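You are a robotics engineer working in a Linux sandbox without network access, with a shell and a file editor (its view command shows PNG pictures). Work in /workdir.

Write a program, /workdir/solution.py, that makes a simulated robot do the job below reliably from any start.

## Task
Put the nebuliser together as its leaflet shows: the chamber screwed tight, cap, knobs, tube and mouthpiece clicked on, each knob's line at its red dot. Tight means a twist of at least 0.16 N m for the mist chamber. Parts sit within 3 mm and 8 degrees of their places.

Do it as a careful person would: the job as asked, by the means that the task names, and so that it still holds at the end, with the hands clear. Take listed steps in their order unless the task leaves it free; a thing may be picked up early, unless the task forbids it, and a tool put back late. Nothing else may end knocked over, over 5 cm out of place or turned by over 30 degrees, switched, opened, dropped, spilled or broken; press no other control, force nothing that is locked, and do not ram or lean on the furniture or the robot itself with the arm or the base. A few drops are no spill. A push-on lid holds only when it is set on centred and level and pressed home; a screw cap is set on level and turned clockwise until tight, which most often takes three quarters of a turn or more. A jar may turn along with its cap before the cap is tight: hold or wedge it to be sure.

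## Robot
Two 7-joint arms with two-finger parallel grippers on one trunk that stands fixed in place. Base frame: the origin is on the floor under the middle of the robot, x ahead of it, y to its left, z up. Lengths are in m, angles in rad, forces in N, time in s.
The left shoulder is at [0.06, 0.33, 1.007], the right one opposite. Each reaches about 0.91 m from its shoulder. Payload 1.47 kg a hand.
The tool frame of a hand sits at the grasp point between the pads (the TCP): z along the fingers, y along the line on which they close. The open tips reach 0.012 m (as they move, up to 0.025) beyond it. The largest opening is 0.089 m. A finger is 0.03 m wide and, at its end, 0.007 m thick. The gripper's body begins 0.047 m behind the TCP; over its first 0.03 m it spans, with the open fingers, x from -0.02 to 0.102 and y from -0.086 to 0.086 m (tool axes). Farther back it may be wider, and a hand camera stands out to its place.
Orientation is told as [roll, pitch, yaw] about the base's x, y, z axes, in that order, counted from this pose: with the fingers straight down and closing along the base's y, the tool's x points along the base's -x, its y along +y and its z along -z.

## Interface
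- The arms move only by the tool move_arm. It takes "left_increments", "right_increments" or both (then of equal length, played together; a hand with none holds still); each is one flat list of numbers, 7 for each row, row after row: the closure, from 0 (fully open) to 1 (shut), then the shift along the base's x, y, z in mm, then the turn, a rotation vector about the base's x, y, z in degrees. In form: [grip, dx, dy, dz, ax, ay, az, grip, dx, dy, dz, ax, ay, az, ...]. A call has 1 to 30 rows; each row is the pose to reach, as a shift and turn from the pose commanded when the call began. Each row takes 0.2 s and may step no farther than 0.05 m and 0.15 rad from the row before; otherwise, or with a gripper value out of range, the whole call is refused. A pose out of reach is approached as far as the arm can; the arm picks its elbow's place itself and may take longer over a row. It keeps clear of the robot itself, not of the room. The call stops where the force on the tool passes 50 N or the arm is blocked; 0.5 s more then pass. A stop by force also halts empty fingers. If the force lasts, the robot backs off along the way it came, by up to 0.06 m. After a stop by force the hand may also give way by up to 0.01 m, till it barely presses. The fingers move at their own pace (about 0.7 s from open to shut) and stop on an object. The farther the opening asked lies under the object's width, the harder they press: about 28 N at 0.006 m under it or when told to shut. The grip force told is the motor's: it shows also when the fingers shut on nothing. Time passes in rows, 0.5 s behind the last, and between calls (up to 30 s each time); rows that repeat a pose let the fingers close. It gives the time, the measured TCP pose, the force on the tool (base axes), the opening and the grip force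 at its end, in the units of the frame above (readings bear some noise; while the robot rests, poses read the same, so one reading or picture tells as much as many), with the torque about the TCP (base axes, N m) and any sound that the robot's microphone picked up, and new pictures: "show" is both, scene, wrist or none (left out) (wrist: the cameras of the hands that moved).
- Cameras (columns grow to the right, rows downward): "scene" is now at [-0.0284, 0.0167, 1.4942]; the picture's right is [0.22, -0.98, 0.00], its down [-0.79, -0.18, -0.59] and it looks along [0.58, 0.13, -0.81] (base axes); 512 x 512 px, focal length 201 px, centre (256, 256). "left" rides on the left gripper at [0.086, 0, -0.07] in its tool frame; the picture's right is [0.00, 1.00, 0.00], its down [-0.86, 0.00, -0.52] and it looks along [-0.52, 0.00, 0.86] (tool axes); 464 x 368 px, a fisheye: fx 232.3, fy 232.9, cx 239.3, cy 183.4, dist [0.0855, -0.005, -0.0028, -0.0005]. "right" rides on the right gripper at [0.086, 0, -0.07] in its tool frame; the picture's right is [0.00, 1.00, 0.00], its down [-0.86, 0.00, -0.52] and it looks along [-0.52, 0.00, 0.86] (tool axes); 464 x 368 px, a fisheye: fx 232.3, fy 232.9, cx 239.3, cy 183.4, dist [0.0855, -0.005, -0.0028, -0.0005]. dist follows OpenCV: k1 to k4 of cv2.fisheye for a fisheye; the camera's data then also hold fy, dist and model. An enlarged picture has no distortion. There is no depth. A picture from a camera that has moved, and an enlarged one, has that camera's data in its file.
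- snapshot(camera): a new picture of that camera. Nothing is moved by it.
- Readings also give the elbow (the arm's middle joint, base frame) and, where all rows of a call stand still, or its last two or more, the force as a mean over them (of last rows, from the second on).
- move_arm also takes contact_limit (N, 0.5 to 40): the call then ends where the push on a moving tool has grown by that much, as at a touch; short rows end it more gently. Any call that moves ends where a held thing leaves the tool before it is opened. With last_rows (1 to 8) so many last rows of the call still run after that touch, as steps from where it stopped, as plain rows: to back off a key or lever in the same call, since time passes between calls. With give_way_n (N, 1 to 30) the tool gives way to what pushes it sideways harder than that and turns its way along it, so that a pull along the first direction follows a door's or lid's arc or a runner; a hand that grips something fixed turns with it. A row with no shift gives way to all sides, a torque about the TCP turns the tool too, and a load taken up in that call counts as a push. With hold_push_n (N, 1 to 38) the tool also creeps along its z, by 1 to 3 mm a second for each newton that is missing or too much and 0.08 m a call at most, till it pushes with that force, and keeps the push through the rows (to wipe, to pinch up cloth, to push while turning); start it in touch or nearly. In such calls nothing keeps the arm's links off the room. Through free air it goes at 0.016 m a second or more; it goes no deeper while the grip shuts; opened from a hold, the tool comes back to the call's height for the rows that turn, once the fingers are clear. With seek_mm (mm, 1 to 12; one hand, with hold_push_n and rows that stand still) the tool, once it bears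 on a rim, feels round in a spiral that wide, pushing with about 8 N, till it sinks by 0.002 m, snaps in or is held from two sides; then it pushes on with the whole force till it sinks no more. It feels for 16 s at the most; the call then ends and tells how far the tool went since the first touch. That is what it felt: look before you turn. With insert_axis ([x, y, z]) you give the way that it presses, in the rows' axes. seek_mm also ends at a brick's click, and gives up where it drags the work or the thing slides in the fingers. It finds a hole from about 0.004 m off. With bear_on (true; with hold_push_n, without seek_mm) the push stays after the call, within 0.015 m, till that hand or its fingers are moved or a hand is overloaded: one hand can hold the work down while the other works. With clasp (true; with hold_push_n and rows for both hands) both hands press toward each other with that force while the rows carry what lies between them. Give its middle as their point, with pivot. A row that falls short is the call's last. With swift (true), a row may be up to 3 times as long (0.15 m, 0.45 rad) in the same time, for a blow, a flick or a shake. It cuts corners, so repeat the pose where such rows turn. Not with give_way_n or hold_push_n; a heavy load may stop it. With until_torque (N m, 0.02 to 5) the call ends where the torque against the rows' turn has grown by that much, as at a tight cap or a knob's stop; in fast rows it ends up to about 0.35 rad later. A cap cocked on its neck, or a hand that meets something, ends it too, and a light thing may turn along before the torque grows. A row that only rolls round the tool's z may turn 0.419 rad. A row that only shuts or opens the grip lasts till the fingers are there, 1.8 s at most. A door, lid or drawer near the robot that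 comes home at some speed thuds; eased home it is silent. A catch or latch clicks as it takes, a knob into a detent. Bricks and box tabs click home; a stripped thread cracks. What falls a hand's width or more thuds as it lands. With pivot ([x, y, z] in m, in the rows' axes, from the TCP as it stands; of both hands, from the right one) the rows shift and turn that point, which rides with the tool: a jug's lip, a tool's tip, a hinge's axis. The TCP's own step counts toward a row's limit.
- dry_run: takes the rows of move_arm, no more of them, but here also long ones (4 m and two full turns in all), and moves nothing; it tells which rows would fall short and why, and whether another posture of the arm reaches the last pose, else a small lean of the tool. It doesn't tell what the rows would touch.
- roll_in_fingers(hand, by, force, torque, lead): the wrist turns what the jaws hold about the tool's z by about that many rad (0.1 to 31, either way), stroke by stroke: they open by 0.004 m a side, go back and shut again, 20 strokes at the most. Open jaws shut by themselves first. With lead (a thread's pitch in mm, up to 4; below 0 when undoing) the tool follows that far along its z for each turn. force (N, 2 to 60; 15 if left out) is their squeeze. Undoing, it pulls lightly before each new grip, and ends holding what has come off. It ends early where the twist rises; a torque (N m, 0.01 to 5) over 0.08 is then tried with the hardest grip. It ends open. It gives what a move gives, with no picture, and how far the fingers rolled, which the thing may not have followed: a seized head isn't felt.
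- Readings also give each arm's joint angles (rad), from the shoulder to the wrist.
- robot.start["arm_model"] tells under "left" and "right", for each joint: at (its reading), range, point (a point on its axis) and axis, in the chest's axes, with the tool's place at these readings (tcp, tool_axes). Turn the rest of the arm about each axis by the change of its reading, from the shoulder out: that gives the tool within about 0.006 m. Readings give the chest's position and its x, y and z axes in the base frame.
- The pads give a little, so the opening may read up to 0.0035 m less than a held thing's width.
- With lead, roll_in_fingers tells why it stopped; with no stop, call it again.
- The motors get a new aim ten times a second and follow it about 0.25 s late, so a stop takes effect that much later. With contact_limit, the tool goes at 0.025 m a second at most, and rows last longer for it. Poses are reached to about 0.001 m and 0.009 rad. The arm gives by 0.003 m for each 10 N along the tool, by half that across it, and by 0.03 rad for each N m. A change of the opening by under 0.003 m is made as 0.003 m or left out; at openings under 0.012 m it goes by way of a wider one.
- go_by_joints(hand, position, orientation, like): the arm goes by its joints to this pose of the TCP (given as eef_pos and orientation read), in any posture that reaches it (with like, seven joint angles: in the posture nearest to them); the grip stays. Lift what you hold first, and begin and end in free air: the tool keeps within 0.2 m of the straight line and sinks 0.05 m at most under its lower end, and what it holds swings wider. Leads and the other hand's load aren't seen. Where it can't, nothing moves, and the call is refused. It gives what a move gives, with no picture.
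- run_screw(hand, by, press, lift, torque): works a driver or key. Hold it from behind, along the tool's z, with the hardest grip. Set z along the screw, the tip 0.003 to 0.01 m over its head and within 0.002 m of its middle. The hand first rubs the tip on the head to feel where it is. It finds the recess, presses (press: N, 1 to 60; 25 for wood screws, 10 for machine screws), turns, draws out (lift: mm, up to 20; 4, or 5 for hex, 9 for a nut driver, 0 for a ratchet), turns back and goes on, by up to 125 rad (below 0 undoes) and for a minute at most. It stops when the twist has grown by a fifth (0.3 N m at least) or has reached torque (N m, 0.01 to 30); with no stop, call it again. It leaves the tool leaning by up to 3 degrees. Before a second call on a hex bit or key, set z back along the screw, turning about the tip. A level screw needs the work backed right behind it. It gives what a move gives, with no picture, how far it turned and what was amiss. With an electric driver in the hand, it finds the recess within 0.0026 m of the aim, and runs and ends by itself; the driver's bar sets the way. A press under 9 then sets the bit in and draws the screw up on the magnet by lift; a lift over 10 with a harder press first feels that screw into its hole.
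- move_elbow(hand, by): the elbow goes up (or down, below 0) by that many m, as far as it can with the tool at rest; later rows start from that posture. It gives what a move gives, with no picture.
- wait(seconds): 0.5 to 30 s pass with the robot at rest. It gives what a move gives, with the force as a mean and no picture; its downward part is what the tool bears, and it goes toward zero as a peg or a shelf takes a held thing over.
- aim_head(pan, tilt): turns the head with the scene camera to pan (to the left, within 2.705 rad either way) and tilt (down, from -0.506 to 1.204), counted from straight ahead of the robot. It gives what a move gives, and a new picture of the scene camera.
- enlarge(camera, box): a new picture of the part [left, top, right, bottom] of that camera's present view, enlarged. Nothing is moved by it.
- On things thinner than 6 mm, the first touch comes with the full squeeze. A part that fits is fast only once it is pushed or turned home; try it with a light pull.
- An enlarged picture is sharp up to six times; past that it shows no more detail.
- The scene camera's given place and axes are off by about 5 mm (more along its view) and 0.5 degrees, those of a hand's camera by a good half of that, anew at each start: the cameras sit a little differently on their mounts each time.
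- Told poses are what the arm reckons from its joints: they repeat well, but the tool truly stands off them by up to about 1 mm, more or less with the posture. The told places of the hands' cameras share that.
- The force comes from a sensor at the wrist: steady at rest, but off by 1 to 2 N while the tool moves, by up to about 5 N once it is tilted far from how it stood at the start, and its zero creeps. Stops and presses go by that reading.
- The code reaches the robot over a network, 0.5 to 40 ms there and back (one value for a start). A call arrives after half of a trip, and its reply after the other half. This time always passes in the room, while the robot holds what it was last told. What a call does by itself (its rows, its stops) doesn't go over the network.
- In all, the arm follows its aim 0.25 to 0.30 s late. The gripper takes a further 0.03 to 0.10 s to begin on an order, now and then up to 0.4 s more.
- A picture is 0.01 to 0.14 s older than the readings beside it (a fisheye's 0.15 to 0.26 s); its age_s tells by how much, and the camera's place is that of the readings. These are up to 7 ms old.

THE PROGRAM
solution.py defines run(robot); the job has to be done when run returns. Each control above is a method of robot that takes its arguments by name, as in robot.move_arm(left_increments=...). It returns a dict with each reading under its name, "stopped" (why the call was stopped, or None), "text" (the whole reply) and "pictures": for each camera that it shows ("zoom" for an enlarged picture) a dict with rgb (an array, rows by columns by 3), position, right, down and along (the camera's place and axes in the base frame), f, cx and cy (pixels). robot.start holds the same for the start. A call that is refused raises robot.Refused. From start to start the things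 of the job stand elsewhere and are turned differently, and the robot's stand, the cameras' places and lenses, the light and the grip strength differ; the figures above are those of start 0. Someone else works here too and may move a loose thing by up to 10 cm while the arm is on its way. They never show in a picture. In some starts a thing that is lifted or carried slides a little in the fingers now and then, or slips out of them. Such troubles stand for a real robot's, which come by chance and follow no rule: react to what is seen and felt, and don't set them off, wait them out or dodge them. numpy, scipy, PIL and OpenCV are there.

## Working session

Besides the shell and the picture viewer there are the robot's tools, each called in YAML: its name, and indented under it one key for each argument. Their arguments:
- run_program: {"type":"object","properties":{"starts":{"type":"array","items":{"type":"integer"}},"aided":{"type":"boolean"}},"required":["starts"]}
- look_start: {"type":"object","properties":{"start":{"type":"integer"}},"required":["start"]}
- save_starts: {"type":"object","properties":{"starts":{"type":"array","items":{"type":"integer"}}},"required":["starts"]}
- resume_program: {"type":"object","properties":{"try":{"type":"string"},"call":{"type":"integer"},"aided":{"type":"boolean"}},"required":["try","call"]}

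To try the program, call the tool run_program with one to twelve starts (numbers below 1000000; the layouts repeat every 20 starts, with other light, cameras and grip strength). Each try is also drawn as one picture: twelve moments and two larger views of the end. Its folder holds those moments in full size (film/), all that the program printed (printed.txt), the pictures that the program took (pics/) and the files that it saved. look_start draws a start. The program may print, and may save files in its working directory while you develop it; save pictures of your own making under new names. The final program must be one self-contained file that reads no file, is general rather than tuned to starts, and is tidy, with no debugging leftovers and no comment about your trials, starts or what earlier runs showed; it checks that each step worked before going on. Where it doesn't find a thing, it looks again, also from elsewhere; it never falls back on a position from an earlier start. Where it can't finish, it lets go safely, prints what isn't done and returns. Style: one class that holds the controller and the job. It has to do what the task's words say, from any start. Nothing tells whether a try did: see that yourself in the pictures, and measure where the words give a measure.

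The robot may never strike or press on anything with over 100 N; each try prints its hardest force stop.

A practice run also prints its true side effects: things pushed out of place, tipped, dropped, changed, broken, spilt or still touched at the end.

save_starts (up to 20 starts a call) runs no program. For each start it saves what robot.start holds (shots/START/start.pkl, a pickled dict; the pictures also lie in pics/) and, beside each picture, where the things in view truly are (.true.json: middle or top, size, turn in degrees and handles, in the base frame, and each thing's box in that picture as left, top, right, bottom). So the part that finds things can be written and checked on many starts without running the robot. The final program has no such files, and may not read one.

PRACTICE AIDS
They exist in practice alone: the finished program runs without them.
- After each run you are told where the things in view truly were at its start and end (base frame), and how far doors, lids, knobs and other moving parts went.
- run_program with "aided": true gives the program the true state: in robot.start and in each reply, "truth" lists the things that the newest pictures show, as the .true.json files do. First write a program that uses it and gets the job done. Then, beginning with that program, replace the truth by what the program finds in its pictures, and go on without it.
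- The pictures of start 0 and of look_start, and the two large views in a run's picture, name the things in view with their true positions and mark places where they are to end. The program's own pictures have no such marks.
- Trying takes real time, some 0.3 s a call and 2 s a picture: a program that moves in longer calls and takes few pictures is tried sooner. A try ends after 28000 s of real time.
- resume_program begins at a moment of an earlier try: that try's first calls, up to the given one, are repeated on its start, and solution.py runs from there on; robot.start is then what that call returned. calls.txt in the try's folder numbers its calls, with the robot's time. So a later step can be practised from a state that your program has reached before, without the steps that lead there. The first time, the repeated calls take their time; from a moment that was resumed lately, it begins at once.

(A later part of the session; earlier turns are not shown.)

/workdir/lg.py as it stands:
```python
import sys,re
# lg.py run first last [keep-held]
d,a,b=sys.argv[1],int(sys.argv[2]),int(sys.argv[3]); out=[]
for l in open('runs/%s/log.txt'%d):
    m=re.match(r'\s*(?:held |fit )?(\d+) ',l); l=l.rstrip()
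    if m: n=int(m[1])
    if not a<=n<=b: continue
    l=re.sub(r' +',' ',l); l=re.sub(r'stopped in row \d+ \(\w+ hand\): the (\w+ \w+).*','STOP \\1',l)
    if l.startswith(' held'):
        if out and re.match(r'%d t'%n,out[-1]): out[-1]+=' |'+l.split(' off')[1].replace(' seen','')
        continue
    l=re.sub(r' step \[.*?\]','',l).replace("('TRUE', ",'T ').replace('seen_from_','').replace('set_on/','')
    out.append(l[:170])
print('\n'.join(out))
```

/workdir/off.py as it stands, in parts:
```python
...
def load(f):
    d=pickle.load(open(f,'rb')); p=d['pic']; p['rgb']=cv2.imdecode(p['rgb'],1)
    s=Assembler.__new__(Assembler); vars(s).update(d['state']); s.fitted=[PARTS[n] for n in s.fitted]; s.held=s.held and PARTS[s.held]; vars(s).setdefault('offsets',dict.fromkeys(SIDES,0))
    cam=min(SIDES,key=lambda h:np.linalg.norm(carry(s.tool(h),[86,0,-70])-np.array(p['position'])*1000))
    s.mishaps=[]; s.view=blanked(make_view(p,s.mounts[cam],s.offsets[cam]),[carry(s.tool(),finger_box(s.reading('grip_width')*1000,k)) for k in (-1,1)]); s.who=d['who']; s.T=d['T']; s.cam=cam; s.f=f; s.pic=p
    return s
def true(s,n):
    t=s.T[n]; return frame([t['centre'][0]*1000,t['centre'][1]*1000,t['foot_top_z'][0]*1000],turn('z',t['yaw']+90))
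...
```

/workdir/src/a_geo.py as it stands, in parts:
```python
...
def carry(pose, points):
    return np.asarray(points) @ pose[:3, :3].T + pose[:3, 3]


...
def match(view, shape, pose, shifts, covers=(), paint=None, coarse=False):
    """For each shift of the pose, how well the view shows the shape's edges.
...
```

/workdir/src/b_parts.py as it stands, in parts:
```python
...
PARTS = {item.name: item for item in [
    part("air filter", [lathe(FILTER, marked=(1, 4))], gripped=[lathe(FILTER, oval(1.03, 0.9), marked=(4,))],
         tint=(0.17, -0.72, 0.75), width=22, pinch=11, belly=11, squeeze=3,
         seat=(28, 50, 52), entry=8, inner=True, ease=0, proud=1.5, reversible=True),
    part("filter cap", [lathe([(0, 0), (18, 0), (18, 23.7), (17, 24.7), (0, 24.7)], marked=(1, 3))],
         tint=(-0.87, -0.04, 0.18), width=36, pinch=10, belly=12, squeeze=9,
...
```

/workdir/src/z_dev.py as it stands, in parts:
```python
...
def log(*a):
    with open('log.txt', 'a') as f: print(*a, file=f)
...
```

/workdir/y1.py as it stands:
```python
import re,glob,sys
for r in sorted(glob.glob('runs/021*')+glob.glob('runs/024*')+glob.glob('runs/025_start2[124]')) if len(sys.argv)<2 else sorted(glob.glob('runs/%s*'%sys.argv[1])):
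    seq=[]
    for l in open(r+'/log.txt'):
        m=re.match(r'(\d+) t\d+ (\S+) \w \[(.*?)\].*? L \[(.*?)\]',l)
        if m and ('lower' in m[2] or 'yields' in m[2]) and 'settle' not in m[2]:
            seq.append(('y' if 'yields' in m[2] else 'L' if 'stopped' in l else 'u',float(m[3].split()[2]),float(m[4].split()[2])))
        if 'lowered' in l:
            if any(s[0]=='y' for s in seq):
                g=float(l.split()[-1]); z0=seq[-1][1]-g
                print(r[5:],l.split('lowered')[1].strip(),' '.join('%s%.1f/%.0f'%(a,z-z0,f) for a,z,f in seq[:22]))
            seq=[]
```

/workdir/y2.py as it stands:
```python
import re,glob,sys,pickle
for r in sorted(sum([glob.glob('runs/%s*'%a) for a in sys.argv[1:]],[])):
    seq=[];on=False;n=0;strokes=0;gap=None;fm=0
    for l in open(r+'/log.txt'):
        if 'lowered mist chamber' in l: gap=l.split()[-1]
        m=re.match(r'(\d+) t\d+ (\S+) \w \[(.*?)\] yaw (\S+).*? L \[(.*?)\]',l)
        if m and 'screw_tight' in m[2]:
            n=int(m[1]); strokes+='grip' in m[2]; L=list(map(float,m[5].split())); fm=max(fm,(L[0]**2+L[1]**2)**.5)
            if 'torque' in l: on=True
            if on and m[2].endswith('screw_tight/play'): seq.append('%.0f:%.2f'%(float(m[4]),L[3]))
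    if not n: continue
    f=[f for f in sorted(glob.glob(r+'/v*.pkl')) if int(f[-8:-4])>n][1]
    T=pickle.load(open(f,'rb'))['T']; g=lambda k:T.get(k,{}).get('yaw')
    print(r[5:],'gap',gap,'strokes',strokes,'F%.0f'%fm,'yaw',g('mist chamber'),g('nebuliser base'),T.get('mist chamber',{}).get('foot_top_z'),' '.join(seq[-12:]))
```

run_program:
  starts: [30,32,34,35,37,38,53,59]
  aided: true

```text
start 30: the program ran to its end; ended at 924 s after 536 calls; force stops 0; side effects: none; picture: runs/026_start30/film.png
truly, at the start (base frame, m): nebuliser base middle [0.698, 0.036, 0.785], turned -88.0 degrees; cup holder ring middle [0.598, 0.183, 0.758], turned -88.0 degrees; medicine cup middle [0.595, 0.268, 0.766], turned -88.0 degrees; green baffle middle [0.683, 0.186, 0.773], turned -88.0 degrees; air filter middle [0.693, -0.114, 0.761], turned -88.0 degrees; mist chamber middle [0.7, 0.272, 0.791], turned -88.0 degrees; ribbed tube middle [0.768, 0.194, 0.782], turned -88.0 degrees; mouthpiece middle [0.773, -0.111, 0.775], turned -88.0 degrees; filter cap middle [0.695, -0.184, 0.763], turned -88.0 degrees; mist knob middle [0.613, -0.116, 0.759], turned -88.0 degrees; timer knob middle [0.615, -0.186, 0.759], turned -88.0 degrees; nebuliser parts board middle [0.688, 0.036, 0.751], turned -88.0 degrees; folded green t-shirt middle [0.661, -0.425, 0.771], turned -89.0 degrees; plaster pack middle [0.565, 0.42, 0.748], turned -87.0 degrees
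truly, at the end (base frame, m): nebuliser base middle [0.696, 0.036, 0.785], turned -89.0 degrees; cup holder ring middle [0.698, -0.009, 0.821], turned -90.0 degrees; medicine cup middle [0.698, -0.009, 0.822], turned -90.0 degrees; green baffle middle [0.698, -0.008, 0.832], turned -88.0 degrees; air filter middle [0.723, 0.086, 0.813], turned -88.0 degrees; mist chamber middle [0.696, -0.009, 0.843], turned -90.0 degrees; ribbed tube middle [0.696, -0.009, 0.898], turned -87.0 degrees; mouthpiece middle [0.696, -0.009, 0.939], turned -89.0 degrees; filter cap middle [0.723, 0.086, 0.816], turned -89.0 degrees; mist knob middle [0.669, 0.099, 0.812], turned -89.0 degrees; timer knob middle [0.67, 0.053, 0.812], turned -90.0 degrees; folded green t-shirt middle [0.661, -0.425, 0.771], turned -89.0 degrees; gauze pack middle [0.64, 0.415, 0.748], turned -94.0 degrees; folded green t-shirt middle [0.66, -0.434, 0.75], turned -91.0 degrees; plaster pack middle [0.565, 0.42, 0.748], turned -87.0 degrees; ointment pack middle [0.715, 0.42, 0.748], turned -88.0 degrees
Trouble: the timer knob is not where it was.
The nebuliser is put together.
END t 923.9 calls 536 fitted 10

start 32: the program ran to its end; ended at 881 s after 513 calls; force stops 0; side effects: none; picture: runs/026_start32/film.png
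truly, at the start (base frame, m): nebuliser base middle [0.683, 0.027, 0.785], turned -88.0 degrees; cup holder ring middle [0.582, 0.172, 0.758], turned -88.0 degrees; medicine cup middle [0.578, 0.257, 0.766], turned -88.0 degrees; green baffle middle [0.667, 0.176, 0.773], turned -88.0 degrees; air filter middle [0.679, -0.124, 0.761], turned -88.0 degrees; mist chamber middle [0.683, 0.262, 0.791], turned -88.0 degrees; ribbed tube middle [0.751, 0.185, 0.782], turned -88.0 degrees; mouthpiece middle [0.759, -0.12, 0.775], turned -88.0 degrees; filter cap middle [0.682, -0.194, 0.763], turned -88.0 degrees; mist knob middle [0.599, -0.127, 0.759], turned -88.0 degrees; timer knob middle [0.602, -0.197, 0.759], turned -88.0 degrees; folded green t-shirt middle [0.661, -0.425, 0.771], turned -89.0 degrees
truly, at the end (base frame, m): nebuliser base middle [0.682, 0.025, 0.785], turned -86.0 degrees; cup holder ring middle [0.685, -0.02, 0.821], turned -86.0 degrees; medicine cup middle [0.686, -0.02, 0.822], turned -86.0 degrees; green baffle middle [0.686, -0.02, 0.832], turned -85.0 degrees; mist chamber middle [0.685, -0.02, 0.843], turned -86.0 degrees; ribbed tube middle [0.685, -0.02, 0.898], turned -88.0 degrees; mouthpiece middle [0.685, -0.02, 0.939], turned -87.0 degrees; filter cap middle [0.707, 0.077, 0.816], turned -86.0 degrees; mist knob middle [0.652, 0.087, 0.812], turned -86.0 degrees; timer knob middle [0.655, 0.041, 0.812], turned -86.0 degrees; folded green t-shirt middle [0.661, -0.425, 0.771], turned -89.0 degrees; gauze pack middle [0.64, 0.415, 0.748], turned -94.0 degrees; folded green t-shirt middle [0.66, -0.434, 0.75], turned -91.0 degrees; plaster pack middle [0.565, 0.42, 0.748], turned -87.0 degrees; ointment pack middle [0.715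, 0.42, 0.748], turned -88.0 degrees; wipe pack middle [0.79, 0.415, 0.748], turned -92.0 degrees
The nebuliser is put together.
END t 880.9 calls 513 fitted 10

start 34: the program ran to its end; ended at 881 s after 517 calls; force stops 0; side effects: none; picture: runs/026_start34/film.png
truly, at the start (base frame, m): nebuliser base middle [0.684, 0.016, 0.785], turned -90.0 degrees; cup holder ring middle [0.588, 0.166, 0.758], turned -90.0 degrees; medicine cup middle [0.588, 0.251, 0.766], turned -90.0 degrees; green baffle middle [0.673, 0.166, 0.773], turned -90.0 degrees; air filter middle [0.675, -0.134, 0.761], turned -90.0 degrees; mist chamber middle [0.693, 0.251, 0.791], turned -90.0 degrees; ribbed tube middle [0.758, 0.171, 0.782], turned -90.0 degrees; mouthpiece middle [0.755, -0.134, 0.775], turned -90.0 degrees; filter cap middle [0.675, -0.204, 0.763], turned -90.0 degrees; mist knob middle [0.595, -0.134, 0.759], turned -90.0 degrees; timer knob middle [0.595, -0.204, 0.759], turned -90.0 degrees; plaster pack middle [0.565, 0.42, 0.748], turned -87.0 degrees; nebuliser parts board middle [0.674, 0.016, 0.751], turned -90.0 degrees
truly, at the end (base frame, m): nebuliser base middle [0.684, 0.016, 0.785], turned -90.0 degrees; cup holder ring middle [0.685, -0.029, 0.821], turned -90.0 degrees; medicine cup middle [0.686, -0.029, 0.822], turned -92.0 degrees; green baffle middle [0.686, -0.029, 0.832], turned -88.0 degrees; air filter middle [0.712, 0.066, 0.813], turned -90.0 degrees; mist chamber middle [0.684, -0.029, 0.843], turned -90.0 degrees; ribbed tube middle [0.684, -0.029, 0.898], turned -90.0 degrees; mouthpiece middle [0.684, -0.029, 0.939], turned -90.0 degrees; filter cap middle [0.712, 0.066, 0.816], turned -90.0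 degrees; mist knob middle [0.658, 0.08, 0.812], turned -90.0 degrees; timer knob middle [0.658, 0.034, 0.812], turned -90.0 degrees; folded green t-shirt middle [0.661, -0.425, 0.771], turned -89.0 degrees; gauze pack middle [0.64, 0.415, 0.748], turned -94.0 degrees; folded green t-shirt middle [0.66, -0.433, 0.75], turned -91.0 degrees; plaster pack middle [0.565, 0.42, 0.748], turned -87.0 degrees; ointment pack middle [0.715, 0.42, 0.748], turned -88.0 degrees
Trouble: the medicine cup is not where it was.
The nebuliser is put together.
END t 881.2 calls 517 fitted 10

start 35: the program ran to its end; ended at 816 s after 478 calls; force stops 0; side effects: none; picture: runs/026_start35/film.png
truly, at the start (base frame, m): nebuliser base middle [0.686, 0.023, 0.785], turned -88.0 degrees; cup holder ring middle [0.587, 0.17, 0.758], turned -88.0 degrees; medicine cup middle [0.584, 0.255, 0.766], turned -88.0 degrees; green baffle middle [0.672, 0.172, 0.773], turned -88.0 degrees; air filter middle [0.68, -0.128, 0.761], turned -88.0 degrees; mist chamber middle [0.689, 0.258, 0.791], turned -88.0 degrees; ribbed tube middle [0.756, 0.18, 0.782], turned -88.0 degrees; mouthpiece middle [0.76, -0.125, 0.775], turned -88.0 degrees; filter cap middle [0.682, -0.197, 0.763], turned -88.0 degrees; mist knob middle [0.6, -0.13, 0.759], turned -88.0 degrees; timer knob middle [0.603, -0.2, 0.759], turned -88.0 degrees; plaster pack middle [0.565, 0.42, 0.748], turned -87.0 degrees; gauze pack middle [0.64, 0.415, 0.748], turned -94.0 degrees; nebuliser parts board middle [0.676, 0.022, 0.751], turned -88.0 degrees; folded green t-shirt middle [0.661, -0.425, 0.771], turned -89.0 degrees; ointment pack middle [0.715, 0.42, 0.748], turned -88.0 degrees
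truly, at the end (base frame, m): nebuliser base middle [0.686, 0.023, 0.785], turned -90.0 degrees; cup holder ring middle [0.686, -0.022, 0.821], turned -90.0 degrees; medicine cup middle [0.685, -0.022, 0.822], turned -90.0 degrees; green baffle middle [0.685, -0.021, 0.832], turned -89.0 degrees; mist chamber middle [0.686, -0.022, 0.843], turned -90.0 degrees; ribbed tube middle [0.686, -0.022, 0.898], turned -88.0 degrees; mouthpiece middle [0.686, -0.022, 0.939], turned -90.0 degrees; filter cap middle [0.714, 0.074, 0.816], turned -87.0 degrees; mist knob middle [0.66, 0.087, 0.812], turned -90.0 degrees; timer knob middle [0.66, 0.041, 0.812], turned -90.0 degrees; folded green t-shirt middle [0.661, -0.425, 0.771], turned -89.0 degrees; gauze pack middle [0.64, 0.415, 0.748], turned -94.0 degrees; folded green t-shirt middle [0.66, -0.434, 0.75], turned -91.0 degrees; plaster pack middle [0.565, 0.42, 0.748], turned -87.0 degrees; ointment pack middle [0.715, 0.42, 0.748], turned -88.0 degrees; wipe pack middle [0.79, 0.415, 0.748], turned -92.0 degrees
The nebuliser is put together.
END t 816.0 calls 478 fitted 10

start 37: the program ran to its end; ended at 830 s after 483 calls; force stops 0; side effects: none; picture: runs/026_start37/film.png
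truly, at the start (base frame, m): nebuliser base middle [0.689, 0.037, 0.785], turned -90.0 degrees; cup holder ring middle [0.595, 0.188, 0.758], turned -90.0 degrees; medicine cup middle [0.595, 0.273, 0.766], turned -90.0 degrees; green baffle middle [0.68, 0.187, 0.773], turned -90.0 degrees; air filter middle [0.679, -0.113, 0.761], turned -90.0 degrees; mist chamber middle [0.7, 0.272, 0.791], turned -90.0 degrees; ribbed tube middle [0.765, 0.192, 0.782], turned -90.0 degrees; mouthpiece middle [0.759, -0.113, 0.775], turned -90.0 degrees; filter cap middle [0.679, -0.183, 0.763], turned -90.0 degrees; mist knob middle [0.599, -0.112, 0.759], turned -90.0 degrees; timer knob middle [0.599, -0.182, 0.759], turned -90.0 degrees; plaster pack middle [0.565, 0.42, 0.748], turned -87.0 degrees; nebuliser parts board middle [0.679, 0.037, 0.751], turned -90.0 degrees; gauze pack middle [0.64, 0.415, 0.748], turned -94.0 degrees; folded green t-shirt middle [0.661, -0.425, 0.771], turned -89.0 degrees
truly, at the end (base frame, m): nebuliser base middle [0.689, 0.037, 0.785], turned -90.0 degrees; cup holder ring middle [0.69, -0.008, 0.821], turned -92.0 degrees; medicine cup middle [0.69, -0.007, 0.822], turned -91.0 degrees; green baffle middle [0.69, -0.007, 0.832], turned -90.0 degrees; air filter middle [0.718, 0.087, 0.813], turned -90.0 degrees; mist chamber middle [0.689, -0.008, 0.843], turned -90.0 degrees; ribbed tube middle [0.689, -0.008, 0.898], turned -90.0 degrees; mouthpiece middle [0.689, -0.008, 0.939], turned -90.0 degrees; filter cap middle [0.718, 0.087, 0.816], turned -90.0 degrees; mist knob middle [0.664, 0.102, 0.812], turned -90.0 degrees; timer knob middle [0.663, 0.056, 0.812], turned -90.0 degrees; folded green t-shirt middle [0.661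, -0.425, 0.771], turned -89.0 degrees; gauze pack middle [0.64, 0.415, 0.748], turned -94.0 degrees; folded green t-shirt middle [0.66, -0.434, 0.75], turned -91.0 degrees; plaster pack middle [0.565, 0.42, 0.748], turned -87.0 degrees; ointment pack middle [0.715, 0.42, 0.748], turned -88.0 degrees
The nebuliser is put together.
END t 830.0 calls 483 fitted 10

start 38: the program ran to its end; ended at 832 s after 472 calls; force stops 0; side effects: none; picture: runs/026_start38/film.png
truly, at the start (base frame, m): nebuliser base middle [0.68, 0.015, 0.785], turned -88.0 degrees; cup holder ring middle [0.581, 0.162, 0.758], turned -88.0 degrees; medicine cup middle [0.579, 0.247, 0.766], turned -88.0 degrees; green baffle middle [0.666, 0.164, 0.773], turned -88.0 degrees; air filter middle [0.675, -0.135, 0.761], turned -88.0 degrees; mist chamber middle [0.684, 0.25, 0.791], turned -88.0 degrees; ribbed tube middle [0.751, 0.172, 0.782], turned -88.0 degrees; mouthpiece middle [0.754, -0.133, 0.775], turned -88.0 degrees; filter cap middle [0.676, -0.205, 0.763], turned -88.0 degrees; mist knob middle [0.595, -0.138, 0.759], turned -88.0 degrees; timer knob middle [0.596, -0.208, 0.759], turned -88.0 degrees; plaster pack middle [0.565, 0.42, 0.748], turned -87.0 degrees; nebuliser parts board middle [0.67, 0.014, 0.751], turned -88.0 degrees; gauze pack middle [0.64, 0.415, 0.748], turned -94.0 degrees; folded green t-shirt middle [0.661, -0.425, 0.771], turned -89.0 degrees; folded green t-shirt middle [0.66, -0.434, 0.75], turned -91.0 degrees
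truly, at the end (base frame, m): nebuliser base middle [0.679, 0.015, 0.785], turned -89.0 degrees; cup holder ring middle [0.681, -0.03, 0.821], turned -89.0 degrees; medicine cup middle [0.681, -0.031, 0.822], turned -89.0 degrees; green baffle middle [0.681, -0.031, 0.832], turned -89.0 degrees; air filter middle [0.707, 0.065, 0.813], turned -89.0 degrees; mist chamber middle [0.68, -0.03, 0.843], turned -89.0 degrees; ribbed tube middle [0.68, -0.03, 0.898], turned -89.0 degrees; mouthpiece middle [0.68, -0.03, 0.939], turned -89.0 degrees; filter cap middle [0.707, 0.065, 0.816], turned -90.0 degrees; mist knob middle [0.653, 0.078, 0.812], turned -89.0 degrees; timer knob middle [0.653, 0.032, 0.812], turned -89.0 degrees; folded green t-shirt middle [0.661, -0.425, 0.771], turned -89.0 degrees; gauze pack middle [0.64, 0.415, 0.748], turned -94.0 degrees; folded green t-shirt middle [0.66, -0.434, 0.75], turned -91.0 degrees; plaster pack middle [0.565, 0.42, 0.748], turned -87.0 degrees; ointment pack middle [0.715, 0.42, 0.748], turned -88.0 degrees
The nebuliser is put together.
END t 832.0 calls 472 fitted 10

start 53: the program ran to its end; ended at 852 s after 499 calls; force stops 0; side effects: none; picture: runs/026_start53/film.png
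truly, at the start (base frame, m): nebuliser base middle [0.692, 0.014, 0.785], turned -88.0 degrees; cup holder ring middle [0.591, 0.161, 0.758], turned -88.0 degrees; medicine cup middle [0.588, 0.245, 0.766], turned -88.0 degrees; green baffle middle [0.676, 0.164, 0.773], turned -88.0 degrees; air filter middle [0.688, -0.136, 0.761], turned -88.0 degrees; mist chamber middle [0.693, 0.25, 0.791], turned -88.0 degrees; ribbed tube middle [0.761, 0.172, 0.782], turned -88.0 degrees; mouthpiece middle [0.768, -0.133, 0.775], turned -88.0 degrees; filter cap middle [0.691, -0.206, 0.763], turned -88.0 degrees; mist knob middle [0.608, -0.139, 0.759], turned -88.0 degrees; timer knob middle [0.611, -0.209, 0.759], turned -88.0 degrees; nebuliser parts board middle [0.682, 0.014, 0.751], turned -88.0 degrees; plaster pack middle [0.565, 0.42, 0.748], turned -87.0 degrees; folded green t-shirt middle [0.661, -0.425, 0.771], turned -89.0 degrees
truly, at the end (base frame, m): nebuliser base middle [0.69, 0.014, 0.785], turned -89.0 degrees; cup holder ring middle [0.692, -0.031, 0.821], turned -89.0 degrees; medicine cup middle [0.692, -0.032, 0.822], turned -90.0 degrees; green baffle middle [0.692, -0.031, 0.832], turned -88.0 degrees; air filter middle [0.718, 0.065, 0.813], turned -89.0 degrees; mist chamber middle [0.691, -0.031, 0.843], turned -89.0 degrees; ribbed tube middle [0.691, -0.031, 0.898], turned -87.0 degrees; mouthpiece middle [0.691, -0.031, 0.939], turned -88.0 degrees; filter cap middle [0.717, 0.065, 0.816], turned -89.0 degrees; mist knob middle [0.663, 0.077, 0.812], turned -89.0 degrees; timer knob middle [0.664, 0.032, 0.812], turned -88.0 degrees; folded green t-shirt middle [0.661, -0.425, 0.771], turned -89.0 degrees; gauze pack middle [0.64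, 0.415, 0.748], turned -94.0 degrees; folded green t-shirt middle [0.66, -0.434, 0.75], turned -91.0 degrees; plaster pack middle [0.565, 0.42, 0.748], turned -87.0 degrees; ointment pack middle [0.715, 0.42, 0.748], turned -88.0 degrees
The nebuliser is put together.
END t 852.4 calls 499 fitted 10

start 59: the program ran to its end; ended at 887 s after 507 calls; force stops 0; side effects: none; picture: runs/026_start59/film.png
truly, at the start (base frame, m): nebuliser base middle [0.683, 0.039, 0.785], turned -89.0 degrees; cup holder ring middle [0.586, 0.188, 0.758], turned -89.0 degrees; medicine cup middle [0.585, 0.273, 0.766], turned -89.0 degrees; green baffle middle [0.671, 0.189, 0.773], turned -89.0 degrees; air filter middle [0.676, -0.111, 0.761], turned -89.0 degrees; mist chamber middle [0.69, 0.274, 0.791], turned -89.0 degrees; ribbed tube middle [0.756, 0.195, 0.782], turned -89.0 degrees; mouthpiece middle [0.756, -0.11, 0.775], turned -89.0 degrees; filter cap middle [0.677, -0.181, 0.763], turned -89.0 degrees; mist knob middle [0.596, -0.112, 0.759], turned -89.0 degrees; timer knob middle [0.597, -0.182, 0.759], turned -89.0 degrees; nebuliser parts board middle [0.673, 0.039, 0.751], turned -89.0 degrees; plaster pack middle [0.565, 0.42, 0.748], turned -87.0 degrees; gauze pack middle [0.64, 0.415, 0.748], turned -94.0 degrees
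truly, at the end (base frame, m): nebuliser base middle [0.683, 0.039, 0.785], turned -90.0 degrees; cup holder ring middle [0.683, -0.007, 0.821], turned -90.0 degrees; medicine cup middle [0.684, -0.007, 0.822], turned -90.0 degrees; green baffle middle [0.684, -0.007, 0.832], turned -89.0 degrees; air filter middle [0.711, 0.089, 0.813], turned -113.0 degrees; mist chamber middle [0.683, -0.006, 0.843], turned -90.0 degrees; ribbed tube middle [0.683, -0.006, 0.898], turned -89.0 degrees; mouthpiece middle [0.683, -0.006, 0.94], turned -89.0 degrees; filter cap middle [0.711, 0.089, 0.816], turned -90.0 degrees; mist knob middle [0.657, 0.103, 0.812], turned -90.0 degrees; timer knob middle [0.657, 0.057, 0.812], turned -90.0 degrees; folded green t-shirt middle [0.661, -0.425, 0.771], turned -89.0 degrees; gauze pack middle [0.64, 0.415, 0.748], turned -94.0 degrees; folded green t-shirt middle [0.66, -0.434, 0.75], turned -91.0 degrees; plaster pack middle [0.565, 0.42, 0.748], turned -87.0 degrees; ointment pack middle [0.715, 0.42, 0.748], turned -88.0 degrees
Trouble: the air filter is not where it was.
The nebuliser is put together.
END t 886.7 calls 507 fitted 10
```

```bash
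cd /workdir; cp -r src src_026; python3 y1.py 026; python3 y2.py 026; grep -c "out of reach" runs/026*/log.txt; grep -h -o "'heard': .*" runs/026*/log.txt | sed 's/[0-9.]\+/N/g' | sort | uniq -c | cut -c1-200
```

```text
026_start30 mist knob True gap 2.3 L10.2/-0 y6.4/-0 L2.3/1
026_start30 mist chamber True gap 8.2 L15.6/1 y15.7/4 y15.4/7 u20.3/0 u18.2/0 L8.2/0
026_start30 ribbed tube True gap 1.3 L14.5/-0 y10.8/-0 L1.3/1
026_start30 mouthpiece True gap 5.3 L10.7/0 y10.4/3 y9.4/7 L5.3/-5
026_start32 ribbed tube True gap 1.2 L14.4/0 y11.0/0 L1.2/1
026_start32 mouthpiece True gap 5.7 L11.2/0 y11.0/3 y9.8/8 L9.9/2 y10.3/4 y9.8/8 y8.8/11 u13.0/-0 u11.9/-0 L12.0/0 y10.7/5 L10.4/1 y10.4/4 y9.9/8 y9.4/10 u12.0/-0 u14.2/1 L11.0/-1 y10.7/3 y9.8/7 y5.6/8 L5.7/-0
026_start34 mist chamber True gap 8.7 L16.1/1 y16.1/4 y15.7/8 u19.0/0 u19.0/0 L16.5/0 y16.3/4 y16.2/8 u19.1/0 u19.1/-1 L16.5/1 y13.3/0 L8.7/1
026_start34 ribbed tube True gap 1.6 L15.1/0 y11.3/-0 L1.6/1
026_start34 mouthpiece True gap 5.4 L10.5/0 y10.5/4 y9.5/7 y5.5/8 L5.4/0
026_start35 mouthpiece True gap 5.8 L10.9/0 y10.5/4 y9.6/7 L5.8/1
026_start37 mist knob True gap 1.6 L9.7/-0 y6.1/0 L1.6/0
026_start37 mist chamber True gap 8.3 L15.9/1 y12.6/0 L8.3/1
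026_start37 mouthpiece True gap 5.2 L10.7/0 y10.6/4 y9.9/6 y5.2/8 L5.2/0
026_start38 mist chamber True gap 8.5 L16.0/1 y12.6/-0 L8.5/0
026_start38 mouthpiece True gap 5.6 L10.5/0 y10.1/4 y9.5/7 y6.0/8 L5.6/1
026_start53 mist knob True gap 1.7 L9.7/1 y6.6/-0 L1.7/1
026_start53 mist chamber True gap 8.3 L15.9/1 y15.9/4 y15.9/8 u19.7/0 u18.4/-0 L15.8/1 y15.8/4 y15.8/7 u17.4/0 u19.3/0 L15.8/1 y15.9/4 y8.3/1 L8.3/1
026_start53 ribbed tube True gap 1.4 L14.9/0 y11.2/-0 L1.4/1
026_start53 mouthpiece True gap 5.8 L10.8/1 y10.8/4 y9.8/7 y5.8/7 L5.8/0
026_start59 mist chamber True gap 8.8 L16.0/1 y16.2/4 y16.1/7 u20.9/-0 u18.7/-0 L16.0/1 y12.5/-0 L8.8/0
026_start59 ribbed tube True gap 1.4 L14.4/-0 y10.8/0 L1.4/1
026_start59 mouthpiece True gap 5.5 L10.1/0 y9.5/4 y6.4/4 L5.5/0
026_start30 gap 8.2 strokes 9 F6 yaw -90.0 -89.0 [0.803, 0.883] -13:-0.19 -14:0.28 -16:0.30 -18:0.31 -20:0.28 -22:0.32 -24:0.33 -25:0.74 -25:0.08
026_start32 gap 8.7 strokes 9 F9 yaw -86.0 -86.0 [0.803, 0.883] -5:-0.23 -6:0.30 -8:0.32 -10:0.32 -12:0.30 -14:0.45 -14:0.06
026_start34 gap 8.7 strokes 9 F6 yaw -90.0 -90.0 [0.803, 0.883] -11:-0.20 -12:0.21 -14:0.21 -16:0.26 -18:0.29 -20:0.26 -22:0.28 -24:0.57 -24:0.03
026_start35 gap 8.6 strokes 9 F7 yaw -90.0 -90.0 [0.803, 0.883] -14:-0.20 -14:0.25 -17:0.22 -19:0.23 -20:0.28 -22:0.65 -22:0.25
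026_start37 gap 8.3 strokes 9 F7 yaw -90.0 -90.0 [0.803, 0.883] -1:-0.15 -2:0.23 -4:0.23 -6:0.25 -8:0.28 -10:0.29 -12:0.30 -14:0.27 -15:0.45 -15:0.06
026_start38 gap 8.5 strokes 9 F7 yaw -89.0 -89.0 [0.803, 0.883] -9:-0.09 -11:0.15 -12:0.27 -14:0.31 -16:0.36 -17:0.35 -18:0.33 -20:0.33 -22:0.33 -24:0.60 -24:0.07
026_start53 gap 8.3 strokes 9 F6 yaw -89.0 -89.0 [0.803, 0.883] -10:-0.26 -11:0.19 -13:0.18 -15:0.22 -17:0.22 -19:0.20 -21:0.22 -22:0.82 -22:0.24
026_start59 gap 8.8 strokes 9 F5 yaw -90.0 -90.0 [0.803, 0.883] -14:-0.25 -15:0.26 -17:0.28 -19:0.26 -21:0.28 -23:0.44 -23:0.04
runs/026_start30/log.txt:0
runs/026_start32/log.txt:0
runs/026_start34/log.txt:0
runs/026_start35/log.txt:0
runs/026_start37/log.txt:0
runs/026_start38/log.txt:0
runs/026_start53/log.txt:0
runs/026_start59/log.txt:0
     40 'heard': 'snap'}
```

View /workdir/runs/026_start59/film.png

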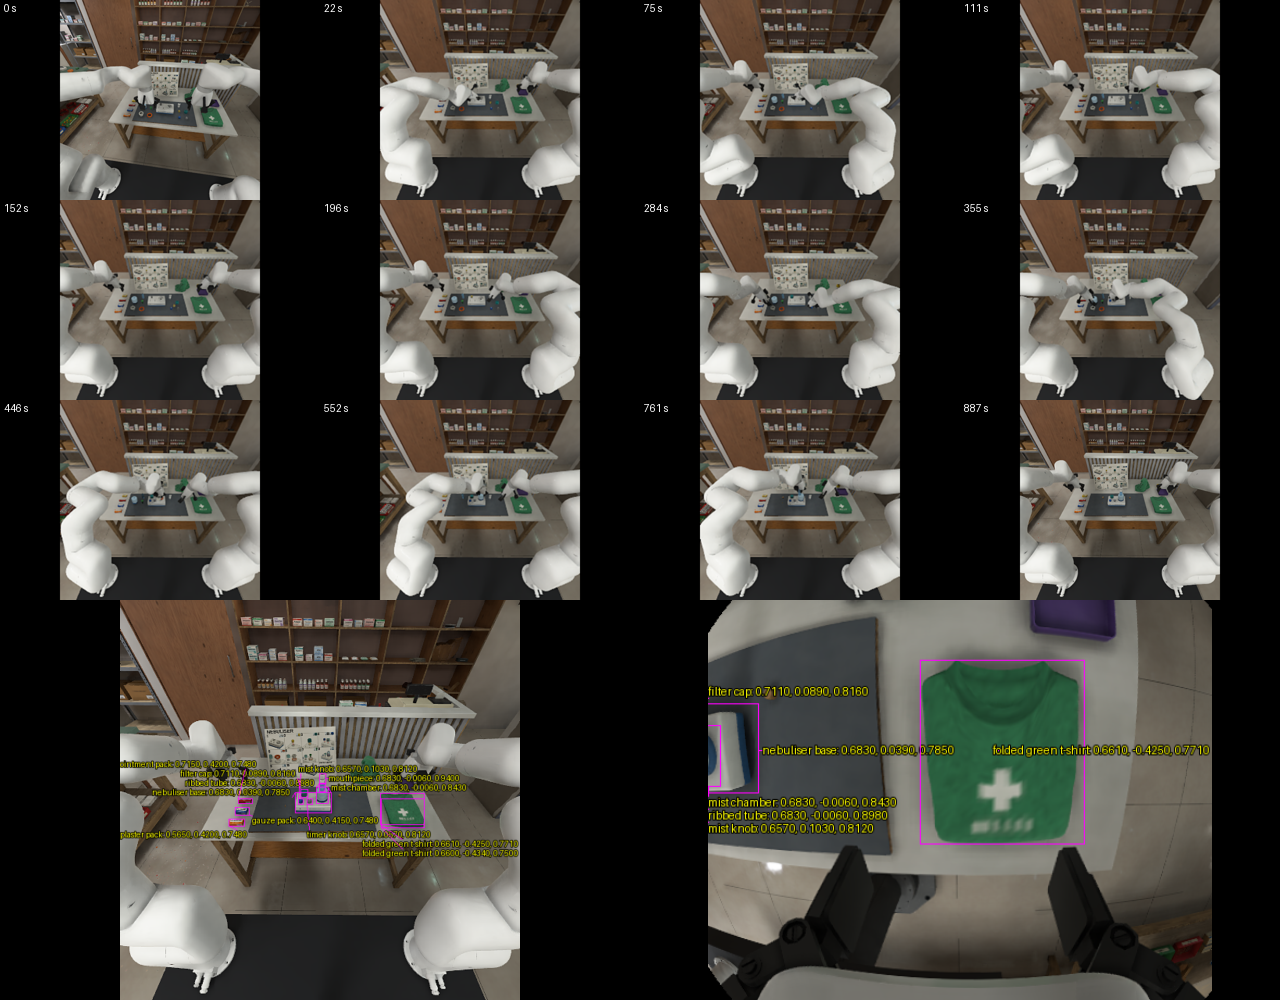

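```bash
cd /workdir && cat > y3.py <<'E'
from off import *
import sys
for r in sorted(sum([glob.glob('runs/%s*'%a) for a in sys.argv[1:]],[])):
    out={}
    for f in sorted(glob.glob(r+'/v*.pkl')):
        d=pickle.load(open(f,'rb')); n=len(d['state']['fitted'])
        if n in (5,6,7,8) and n not in out:
            s=SimpleNamespace(T=d['T']); sock=carry(true(s,'nebuliser base'),[0,-45,0])[:2]
            out[n]=' '.join('%.1f,%.1f'%tuple(np.array(s.T[k]['centre'][:2])*1000-sock) for k in list(PARTS)[4:n])
    print(r[5:],' | '.join(out.values()))
E
python3 y3.py 026; python3 lg.py 026_start34 0 2000 | awk '/===== cup holder/,/lowered mist chamber/' | grep -v "travel\|settle\|take\|survey" | cut -c1-150 | head -90
```

```text
026_start30 0.4,1.0 | 0.4,1.0 1.4,1.0 | 0.4,1.0 1.4,1.0 1.4,2.0 | 1.2,-0.0 1.2,-0.0 2.2,1.0 0.2,-0.0
026_start32 0.4,-0.0 | 0.4,-0.0 1.4,-0.0 | 0.4,-0.0 1.4,-0.0 1.4,1.0 | -0.1,-0.1 0.9,-0.1 0.9,-0.1 -0.1,-0.1
026_start34 1.0,-1.0 | 1.0,-1.0 1.0,0.0 | 1.0,-1.0 2.0,-1.0 2.0,-1.0 | 1.0,0.0 2.0,0.0 2.0,0.0 0.0,0.0
026_start35 -0.6,-0.0 | -0.6,-0.0 -0.6,-0.0 | -0.6,-1.0 -0.6,-1.0 -0.6,-0.0 | 0.0,0.0 -1.0,0.0 -1.0,1.0 0.0,0.0
026_start37 1.0,0.0 | 1.0,0.0 1.0,0.0 | 1.0,0.0 1.0,1.0 1.0,1.0 | 1.0,0.0 1.0,1.0 1.0,1.0 0.0,0.0
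026_start38 0.4,-0.0 | 0.4,-0.0 0.4,-0.0 | 0.4,-0.0 1.4,-1.0 1.4,-0.0 | 1.2,-0.0 1.2,-1.0 1.2,-1.0 0.2,-0.0
026_start53 0.4,-0.0 | 1.4,-0.0 1.4,-1.0 | 1.4,-0.0 0.4,-1.0 1.4,-0.0 | 0.2,-0.0 0.2,-1.0 0.2,-0.0 -0.8,-0.0
026_start59 0.2,-1.0 | 0.2,-1.0 1.2,-1.0 | 0.2,-1.0 1.2,-1.0 1.2,-1.0 | 0.0,-1.0 1.0,-1.0 1.0,-1.0 0.0,0.0
===== cup holder ring after call 170
 pick 175 cup holder ring left w 51.6 [587.44 166.12 751.61] yaw 0.3 sl 0.0 bearing -20 tilt 20 effort 2
 fit 177 measure cup holder ring 0.91 [588.47 166.76 751.61] yaw 0.3 sl 0.0 T [0.588, 0.166], 0.751, 0.0, 0)
 fit 184 above cup holder ring 0.95 [589.15 166.81 751.61] yaw 160.0 sl 0.0 T [0.589, 0.165], 0.751, 0.0, 0)
185 t355 lift/play l [588.7 166.5 805. ] yaw -20.0 sl 160.2 L [-0.1 -0.4 -0.7 0.03] w 51.2 19 | [-0.9 -0.8 -0.7] tilt 0 yaw 0.0
 fit 187 match_base nebuliser base 0.95 [684.75 17.05 752.03] yaw 0.3 sl 0.0 T [0.684, 0.016], 0.751, 0.0, 0)
188 t362 play l [685.7 -27.9 874.5] yaw -20.0 sl 160.3 L [ 0.3 0.1 -0.3 -0.01] w 51.2 19 | [-0.8 -1.4 -0.2] tilt 0 yaw 0.0
189 t363 play l [683.9 -28.9 860.3] yaw -20.0 sl 160.3 L [ 0. -0.3 -0.5 0.03] w 51.2 19 | [-1. -1.4 -1. ] tilt 0 yaw 0.0
 fit 191 side cup holder ring 0.65 [683.83 -28.52 828.22] yaw 159.9 sl 0.3 T [0.683, -0.03], 0.827, 0.0, 0)
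 fit 191 above cup holder ring 0.73 [683.91 -28.72 827.61] yaw 159.9 sl 0.1 T [0.683, -0.03], 0.827, 0.0, 0)
 fit 191 side cup holder ring 0.65 [683.84 -28.48 828.22] yaw 159.9 sl 0.3 T [0.683, -0.03], 0.827, 0.0, 0)
 fit 191 above cup holder ring 0.96 [684.16 -28.64 828.22] yaw 159.9 sl 0.3 T [0.683, -0.03], 0.827, 0.0, 0)
192 t367 play l [685.2 -27.7 855. ] yaw -20.0 sl 160.3 L [ 0. -0.1 -0.3 0.02] w 51.2 19 | [-0.2 -1.5 -0.7] tilt 0 yaw 0.0
197 t373 lower/lower/play l [685.3 -28.9 847.4] yaw -20.1 sl 160.5 L [ 0.2 -0.3 0.9 0.02] w 51.2 19 STOP force on | [-0.3 -1.5 -0.1] tilt 0 yaw 0.0
 lowered cup holder ring True gap 0.1
198 t374 release/play l [685.3 -28.9 847.4] yaw -20.1 sl 160.5 L [ 0. -0.4 0.1 0.03] w 63.7 0
199 t376 release/play l [685.2 -28.6 883.7] yaw -20.1 sl 160.5 L [ 0.1 -0.3 -0.1 0.02] w 63.7 0
 fit 200 side cup holder ring 0.85 [685.49 -28.18 815.24] yaw 0.3 sl 0.1 T [0.685, -0.03], 0.814, 0.0, 0)
 fit 201 above cup holder ring 0.89 [685.12 -28.6 814.61] yaw 0.3 sl 0.0 T [0.685, -0.03], 0.814, 0.0, 0)
===== medicine cup after call 201
 pick 204 medicine cup left w 46 [587.69 251.52 751.61] yaw 0.3 sl 0.0 bearing -20 tilt 20 effort 4
 fit 206 measure medicine cup 0.01 [595.31 248.05 751.61] yaw 0.3 sl 0.0 T [0.636, 0.215], 0.751, -3.0, 0)
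!!!!! TROUBLE the medicine cup is not where it was
207 t390 attempt/recover/play l [588.2 251.5 827.7] yaw -20.2 sl 160.1 L [0.1 0. 0. 0. ] w 76.5 0
209 t395 attempt/recover/park/unwind l [625.2 380.1 974.2] yaw -0.1 sl 165.1 L [ 0. -0.6 0.1 0.03] w 89.0 0
211 t402 attempt/recover/park/unwind r [ 626.44 -379.08 974.97] yaw -0.1 sl 165.0 L [-0.1 -0.1 0.3 0.03] w 89.0 0
===== medicine cup after call 211
 pick 214 medicine cup left w 46 [635.17 216.38 751.61] yaw 0.3 sl 0.0 bearing 0 tilt 20 effort 5
 fit 216 measure medicine cup 0.99 [636.23 216.49 751.61] yaw 0.3 sl 0.0 T [0.636, 0.215], 0.751, -3.0, 0)
 fit 220 above medicine cup 0.97 [636.04 216.61 751.61] yaw 180.0 sl 0.0 T [0.636, 0.215], 0.751, -3.0, 0)
221 t422 lift/play l [636.9 216.6 822.5] yaw 0.2 sl 159.9 L [-0.4 -0.4 -0.6 0.01] w 46.1 19 | [-0.2 -0.9 0.1] tilt 0 yaw -3.0
 fit 224 match_base nebuliser base 0.86 [684.71 17.02 752.31] yaw 0.3 sl 0.0 T [0.684, 0.016], 0.751, 0.0, 0)
 fit 225 above cup holder ring 0.63 [685.52 -28.64 814.61] yaw 0.3 sl 0.0 T [0.685, -0.03], 0.814, 0.0, 0)
226 t430 play l [686.1 -29.2 901.5] yaw 0.1 sl 160.0 L [-0.4 -0.4 -0.2 0.01] w 46.1 18 | [-0.4 -1.1 -0.9] tilt 0 yaw -3.0
227 t432 play l [686.4 -28.9 889.6] yaw 0.1 sl 159.9 L [-0.2 -0.5 -0.2 0.02] w 46.1 19 | [-0.7 -1.4 -1. ] tilt 0 yaw -3.0
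 fit 229 side medicine cup 0.80 [685.99 -28.7 838.61] yaw 180.0 sl 0.2 T [0.685, -0.03], 0.838, -3.0, 0)
 fit 229 above medicine cup 0.98 [685.95 -28.93 838.51] yaw 180.0 sl 0.0 T [0.685, -0.03], 0.838, -3.0, 0)
 fit 229 side medicine cup 0.80 [685.99 -28.7 838.61] yaw 180.0 sl 0.2 T [0.685, -0.03], 0.838, -3.0, 0)
 fit 229 above medicine cup 0.98 [685.88 -28.93 838.61] yaw 180.0 sl 0.2 T [0.685, -0.03], 0.838, -3.0, 0)
230 t436 play l [686.1 -28.4 883.2] yaw 0.1 sl 159.9 L [-0.4 -0.4 -0.2 0.02] w 46.1 19 | [-0.7 -0.6 -0.6] tilt 0 yaw -3.0
231 t439 lower/lower/play l [686.5 -28.2 858.8] yaw 0.1 sl 159.9 L [ 0.2 -0.2 0.3 0. ] w 46.1 18 STOP force on | [-1.1 -0.8 -0.2] tilt 0 yaw -3.0
 lowered medicine cup True gap 0.5
232 t440 release/play l [686.5 -28.3 858.9] yaw 0.1 sl 159.9 L [ 0.2 -0.2 -0.1 -0.01] w 57.9 0
233 t442 release/play l [685.9 -28.2 894.2] yaw 0.1 sl 159.9 L [ 0.4 0.2 0.1 -0.02] w 57.9 0
 fit 234 side medicine cup 0.81 [685.85 -28.41 807.94] yaw 0.3 sl 0.4 T [0.685, -0.029], 0.807, -3.0, 0)
 fit 235 above medicine cup 0.99 [685.77 -28.07 807.21] yaw 0.3 sl 0.0 T [0.685, -0.029], 0.807, -3.0, 0)
===== green baffle after call 235
 pick 238 green baffle left w 27 [673.44 166.58 751.61] yaw 0.3 sl 0.0 bearing -20 tilt 20 effort 19
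 fit 240 measure green baffle 0.77 [673.85 166.97 751.61] yaw 0.3 sl 0.0 T [0.673, 0.166], 0.751, 0.0, 0)
 fit 245 above green baffle 0.76 [673.19 167.63 751.61] yaw 160.0 sl 0.0 T [0.673, 0.166], 0.751, 0.0, 1)
246 t461 lift/play l [673.3 166.8 826.4] yaw -20.2 sl 160.1 L [ 0.3 -0.2 -0.4 0. ] w 26.9 18 | [-0. -1. -0.4] tilt 1 yaw 0.0
 fit 248 match_base nebuliser base 0.86 [685.14 16.55 753.6 ] yaw 0.5 sl 0.0 T [0.684, 0.016], 0.751, 0.0, 0)
 fit 249 above medicine cup 0.99 [686.21 -28.2 807.21] yaw 0.5 sl 0.0 T [0.685, -0.029], 0.807, -3.0, 0)
250 t468 play l [686.6 -28.3 914.8] yaw -20.2 sl 160.1 L [ 0.5 -0.6 0.1 0.02] w 26.9 18 | [-0.3 -0.9 0.2] tilt 1 yaw 0.0
251 t470 play l [686.4 -28.8 901.7] yaw -20.2 sl 160.1 L [ 0.4 -0.5 -0.2 0.01] w 26.9 18 | [-0.1 -1.4 -0.7] tilt 1 yaw 0.0
 fit 253 side green baffle 0.87 [686.67 -28.81 847.54] yaw 160.0 sl 0.8 T [0.686, -0.03], 0.846, 0.0, 1)
 fit 253 above green baffle 0.75 [686.36 -28.09 846.71] yaw 160.0 sl 0.1 T [0.686, -0.03], 0.846, 0.0, 1)
 fit 253 side green baffle 0.87 [686.67 -28.81 847.54] yaw 160.0 sl 0.8 T [0.686, -0.03], 0.846, 0.0, 1)
 fit 253 above green baffle 0.75 [687.21 -28.59 847.54] yaw 160.0 sl 0.8 T [0.686, -0.03], 0.846, 0.0, 1)
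254 t472 play l [685.2 -28.7 896.2] yaw -20.2 sl 159.6 L [ 0.2 -0.5 -0.4 0.02] w 26.9 18 | [-0.5 -2. -0.2] tilt 1 yaw 0.0
256 t477 lower/lower/play l [686.9 -29.4 867.4] yaw -20.2 sl 159.6 L [ 0.2 -0.1 0.6 0.01] w 26.9 18 STOP force on | [-0.2 -1.2 -0.4] tilt 1 yaw 0.0
 lowered green baffle True gap 0.8
257 t478 release/play l [686.9 -29.4 867.3] yaw -20.2 sl 159.6 L [0.1 0. 0.1 0.01] w 38.4 0
258 t480 release/play l [686.3 -29.1 913.7] yaw -20.2 sl 159.6 L [ 0.5 -0.3 0.3 0.01] w 38.4 0
 fit 259 side green baffle 0.83 [686.27 -28.83 811.08] yaw 0.5 sl 0.3 T [0.686, -0.03], 0.81, 1.0, 0)
 fit 260 above green baffle 1.00 [687. -28.73 811.61] yaw 0.5 sl 0.0 T [0.686, -0.03], 0.81, 1.0, 0)
===== mist chamber after call 260
 pick 263 mist chamber left w 60 [692.97 251.99 751.61] yaw 0.5 sl 0.0 bearing -20 tilt 20 effort 2
 fit 265 measure mist chamber 0.96 [692.88 252.62 751.61] yaw 0.5 sl 0.0 T [0.693, 0.251], 0.751, 0.0, 0)
 fit 270 above mist chamber 0.90 [693.39 252.85 751.61] yaw 160.0 sl 0.0 T [0.693, 0.252], 0.751, 0.0, 0)
271 t500 lift/play l [694.3 252.5 830.2] yaw -20.1 sl 159.7 L [-0.1 0.2 -0.9 0. ] w 60.5 27 | [-0.3 -1.3 -0.7] tilt 0 yaw 0.0
 fit 273 match_base nebuliser base 0.87 [684.97 16.11 754.34] yaw 0.5 sl 0.0 T [0.684, 0.016], 0.751, 0.0, 0)
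 fit 274 above cup holder ring 0.80 [685.45 -28.8 814.61] yaw 0.5 sl 0.0 T [0.685, -0.03], 0.814, 0.0, 0)
275 t507 play l [686.9 -29.7 935.4] yaw -20.1 sl 159.7 L [ 0.2 0.4 -0.6 -0.03] w 60.5 27 | [-0.9 -1.1 -0.9] tilt 0 yaw 0.0
276 t509 play l [686.5 -29.6 921.3] yaw -20.1 sl 159.7 L [ 0. 0.2 -0.5 0. ] w 60.5 27 | [-0.5 -1.2 -0.8] tilt 0 yaw 0.0
 fit 278 side mist chamber 0.86 [686. -29.08 863.21] yaw 160.0 sl 0.2 T [0.685, -0.03], 0.862, 0.0, 0)
 fit 278 above mist chamber 0.82 [685.22 -28.91 862.81] yaw 160.0 sl 0.0 T [0.685, -0.03], 0.862, 0.0, 0)
 fit 278 side mist chamber 0.86 [686. -29.08 863.21] yaw 160.0 sl 0.2 T [0.685, -0.03], 0.862, 0.0, 0)
 fit 278 above mist chamber 0.79 [685.76 -29.06 863.21] yaw 160.0 sl 0.2 T [0.685, -0.03], 0.862, 0.0, 0)
279 t514 play l [686.2 -29.5 915.7] yaw -20.1 sl 159.7 L [ 0.1 0.1 -0.2 -0.01] w 60.5 27 | [ 0.1 -1.2 -1.2] tilt 0 yaw 0.0
283 t522 lower/lower/play l [686.7 -30. 878.2] yaw -20.2 sl 159.7 L [ 0. -0.2 0.8 0.01] w 60.5 28 STOP force on | [-0.4 -0.7 -0.7] tilt 0 yaw 0.0
284 t523 yields/bear/play l [686. -29.5 878.2] yaw -20.1 sl 159.5 L [ 1.3 -1.1 3.7 0.01] w 60.5 28 | [ 0.2 -1.2 -0.7] tilt 0 yaw 0.0
285 t525 yields/bear/play l [686.2 -29.8 877.8] yaw -20.3 sl 160.1 L [ 1. -0.6 7.7 -0.01] w 60.5 28 | [ 0.1 -1. -0.3] tilt 1 yaw 0.0
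286 t526 unload/bear/play l [687.2 -29.9 879.3] yaw -20.1 sl 159.6 L [ 0.1 0.2 0.3 -0.01] w 60.5 28 | [ 0.1 -1.7 -0.8] tilt 1 yaw 0.0
287 t527 lower/lower/play l [687.2 -30. 881.1] yaw -20.1 sl 159.6 L [ 0.2 0.2 0. -0.01] w 60.5 28 | [ 0.1 -0.6 -0.6] tilt 1 yaw 0.0
288 t528 lower/lower/play l [686.1 -28.9 881.1] yaw -20.1 sl 159.6 L [-0.1 -0. 0. 0. ] w 60.5 27 | [ 0.2 -0.7 -0.6] tilt 1 yaw 0.0
293 t533 lower/lower/play l [686.8 -28.2 878.6] yaw -20.2 sl 159.7 L [0. 0.1 0.3 0. ] w 60.5 27 STOP force on | [-0.5 -1.5 -1.1] tilt 0 yaw 0.0
294 t535 yields/bear/play l [686.5 -28.3 878.4] yaw -20.2 sl 160.1 L [1.2 0.2 3.5 0.02] w 60.5 27 | [-0.1 -1.5 -0.9] tilt 0 yaw 0.0
295 t536 yields/bear/play l [686.6 -28.2 878.3] yaw -20.1 sl 160.1 L [ 2.2 -0.3 8. 0.03] w 60.5 28 | [-0.2 -1.5 -0.8] tilt 0 yaw 0.0
296 t538 unload/bear/play l [687. -28.4 878.4] yaw -20.1 sl 160.0 L [ 0.5 0. 0.8 -0.01] w 60.5 27 | [ 0.4 -1.3 -0.9] tilt 0 yaw 0.0
```

```bash
cd /workdir && cat > y4.py <<'E'
import re,glob,sys,numpy as np,collections
np.set_printoptions(precision=2,suppress=True)
R=collections.defaultdict(list)
for r in sorted(sum([glob.glob('runs/%s*'%a) for a in sys.argv[1:]],[])):
    prev=None;first=True
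    for l in open(r+'/log.txt'):
        if l.startswith('====='): name=l[6:].split(' after')[0]; first=True
        m=re.match(r'(\d+) t\d+ (\S+) (\w) \[(.*?)\] yaw \S+ sl (\S+)',l)
        if m:
            p=np.array(m[4].split(),float); sl=float(m[5])
            if first and m[2].endswith('lower/lower/play'):
                first=False; o=p[:2]-[60,330 if m[3]=='l' else -330]; o/=np.linalg.norm(o); d=p-prev[0]
                R[name].append([d[:2]@o,d[:2]@[-o[1],o[0]],d[2],sl-prev[1]])
            prev=p,sl
for k,v in R.items(): print(k.ljust(16),len(v),np.mean(v,0),np.std(v,0))
E
python3 y4.py 026 025 024 021
```

```text
air filter       15 [  0.02  -0.08 -10.29   0.01] [0.36 0.32 2.33 0.03]
filter cap       17 [ -0.01  -0.06 -18.85   0.01] [0.34 0.35 7.09 0.02]
mist knob        14 [  0.01   0.07 -11.04  -0.01] [0.24 0.42 3.52 0.05]
timer knob       13 [ -0.04   0.23 -11.72   0.01] [0.23 0.29 3.09 0.03]
cup holder ring  13 [ 0.44 -0.09 -7.85 -0.05] [0.29 0.23 0.25 0.06]
medicine cup     13 [  0.37  -0.05 -25.02  -0.01] [0.27 0.37 0.45 0.03]
green baffle     12 [  0.36  -0.05 -29.1    0.03] [0.44 0.42 0.55 0.05]
mist chamber     11 [  0.11   0.07 -40.17   0.  ] [0.53 0.26 3.34 0.  ]
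ribbed tube      10 [ -0.06  -0.1  -11.26   0.02] [0.28 0.2  6.81 0.04]
mouthpiece       10 [ 0.18  0.   -6.98  0.05] [0.33 0.3  0.47 0.05]
```

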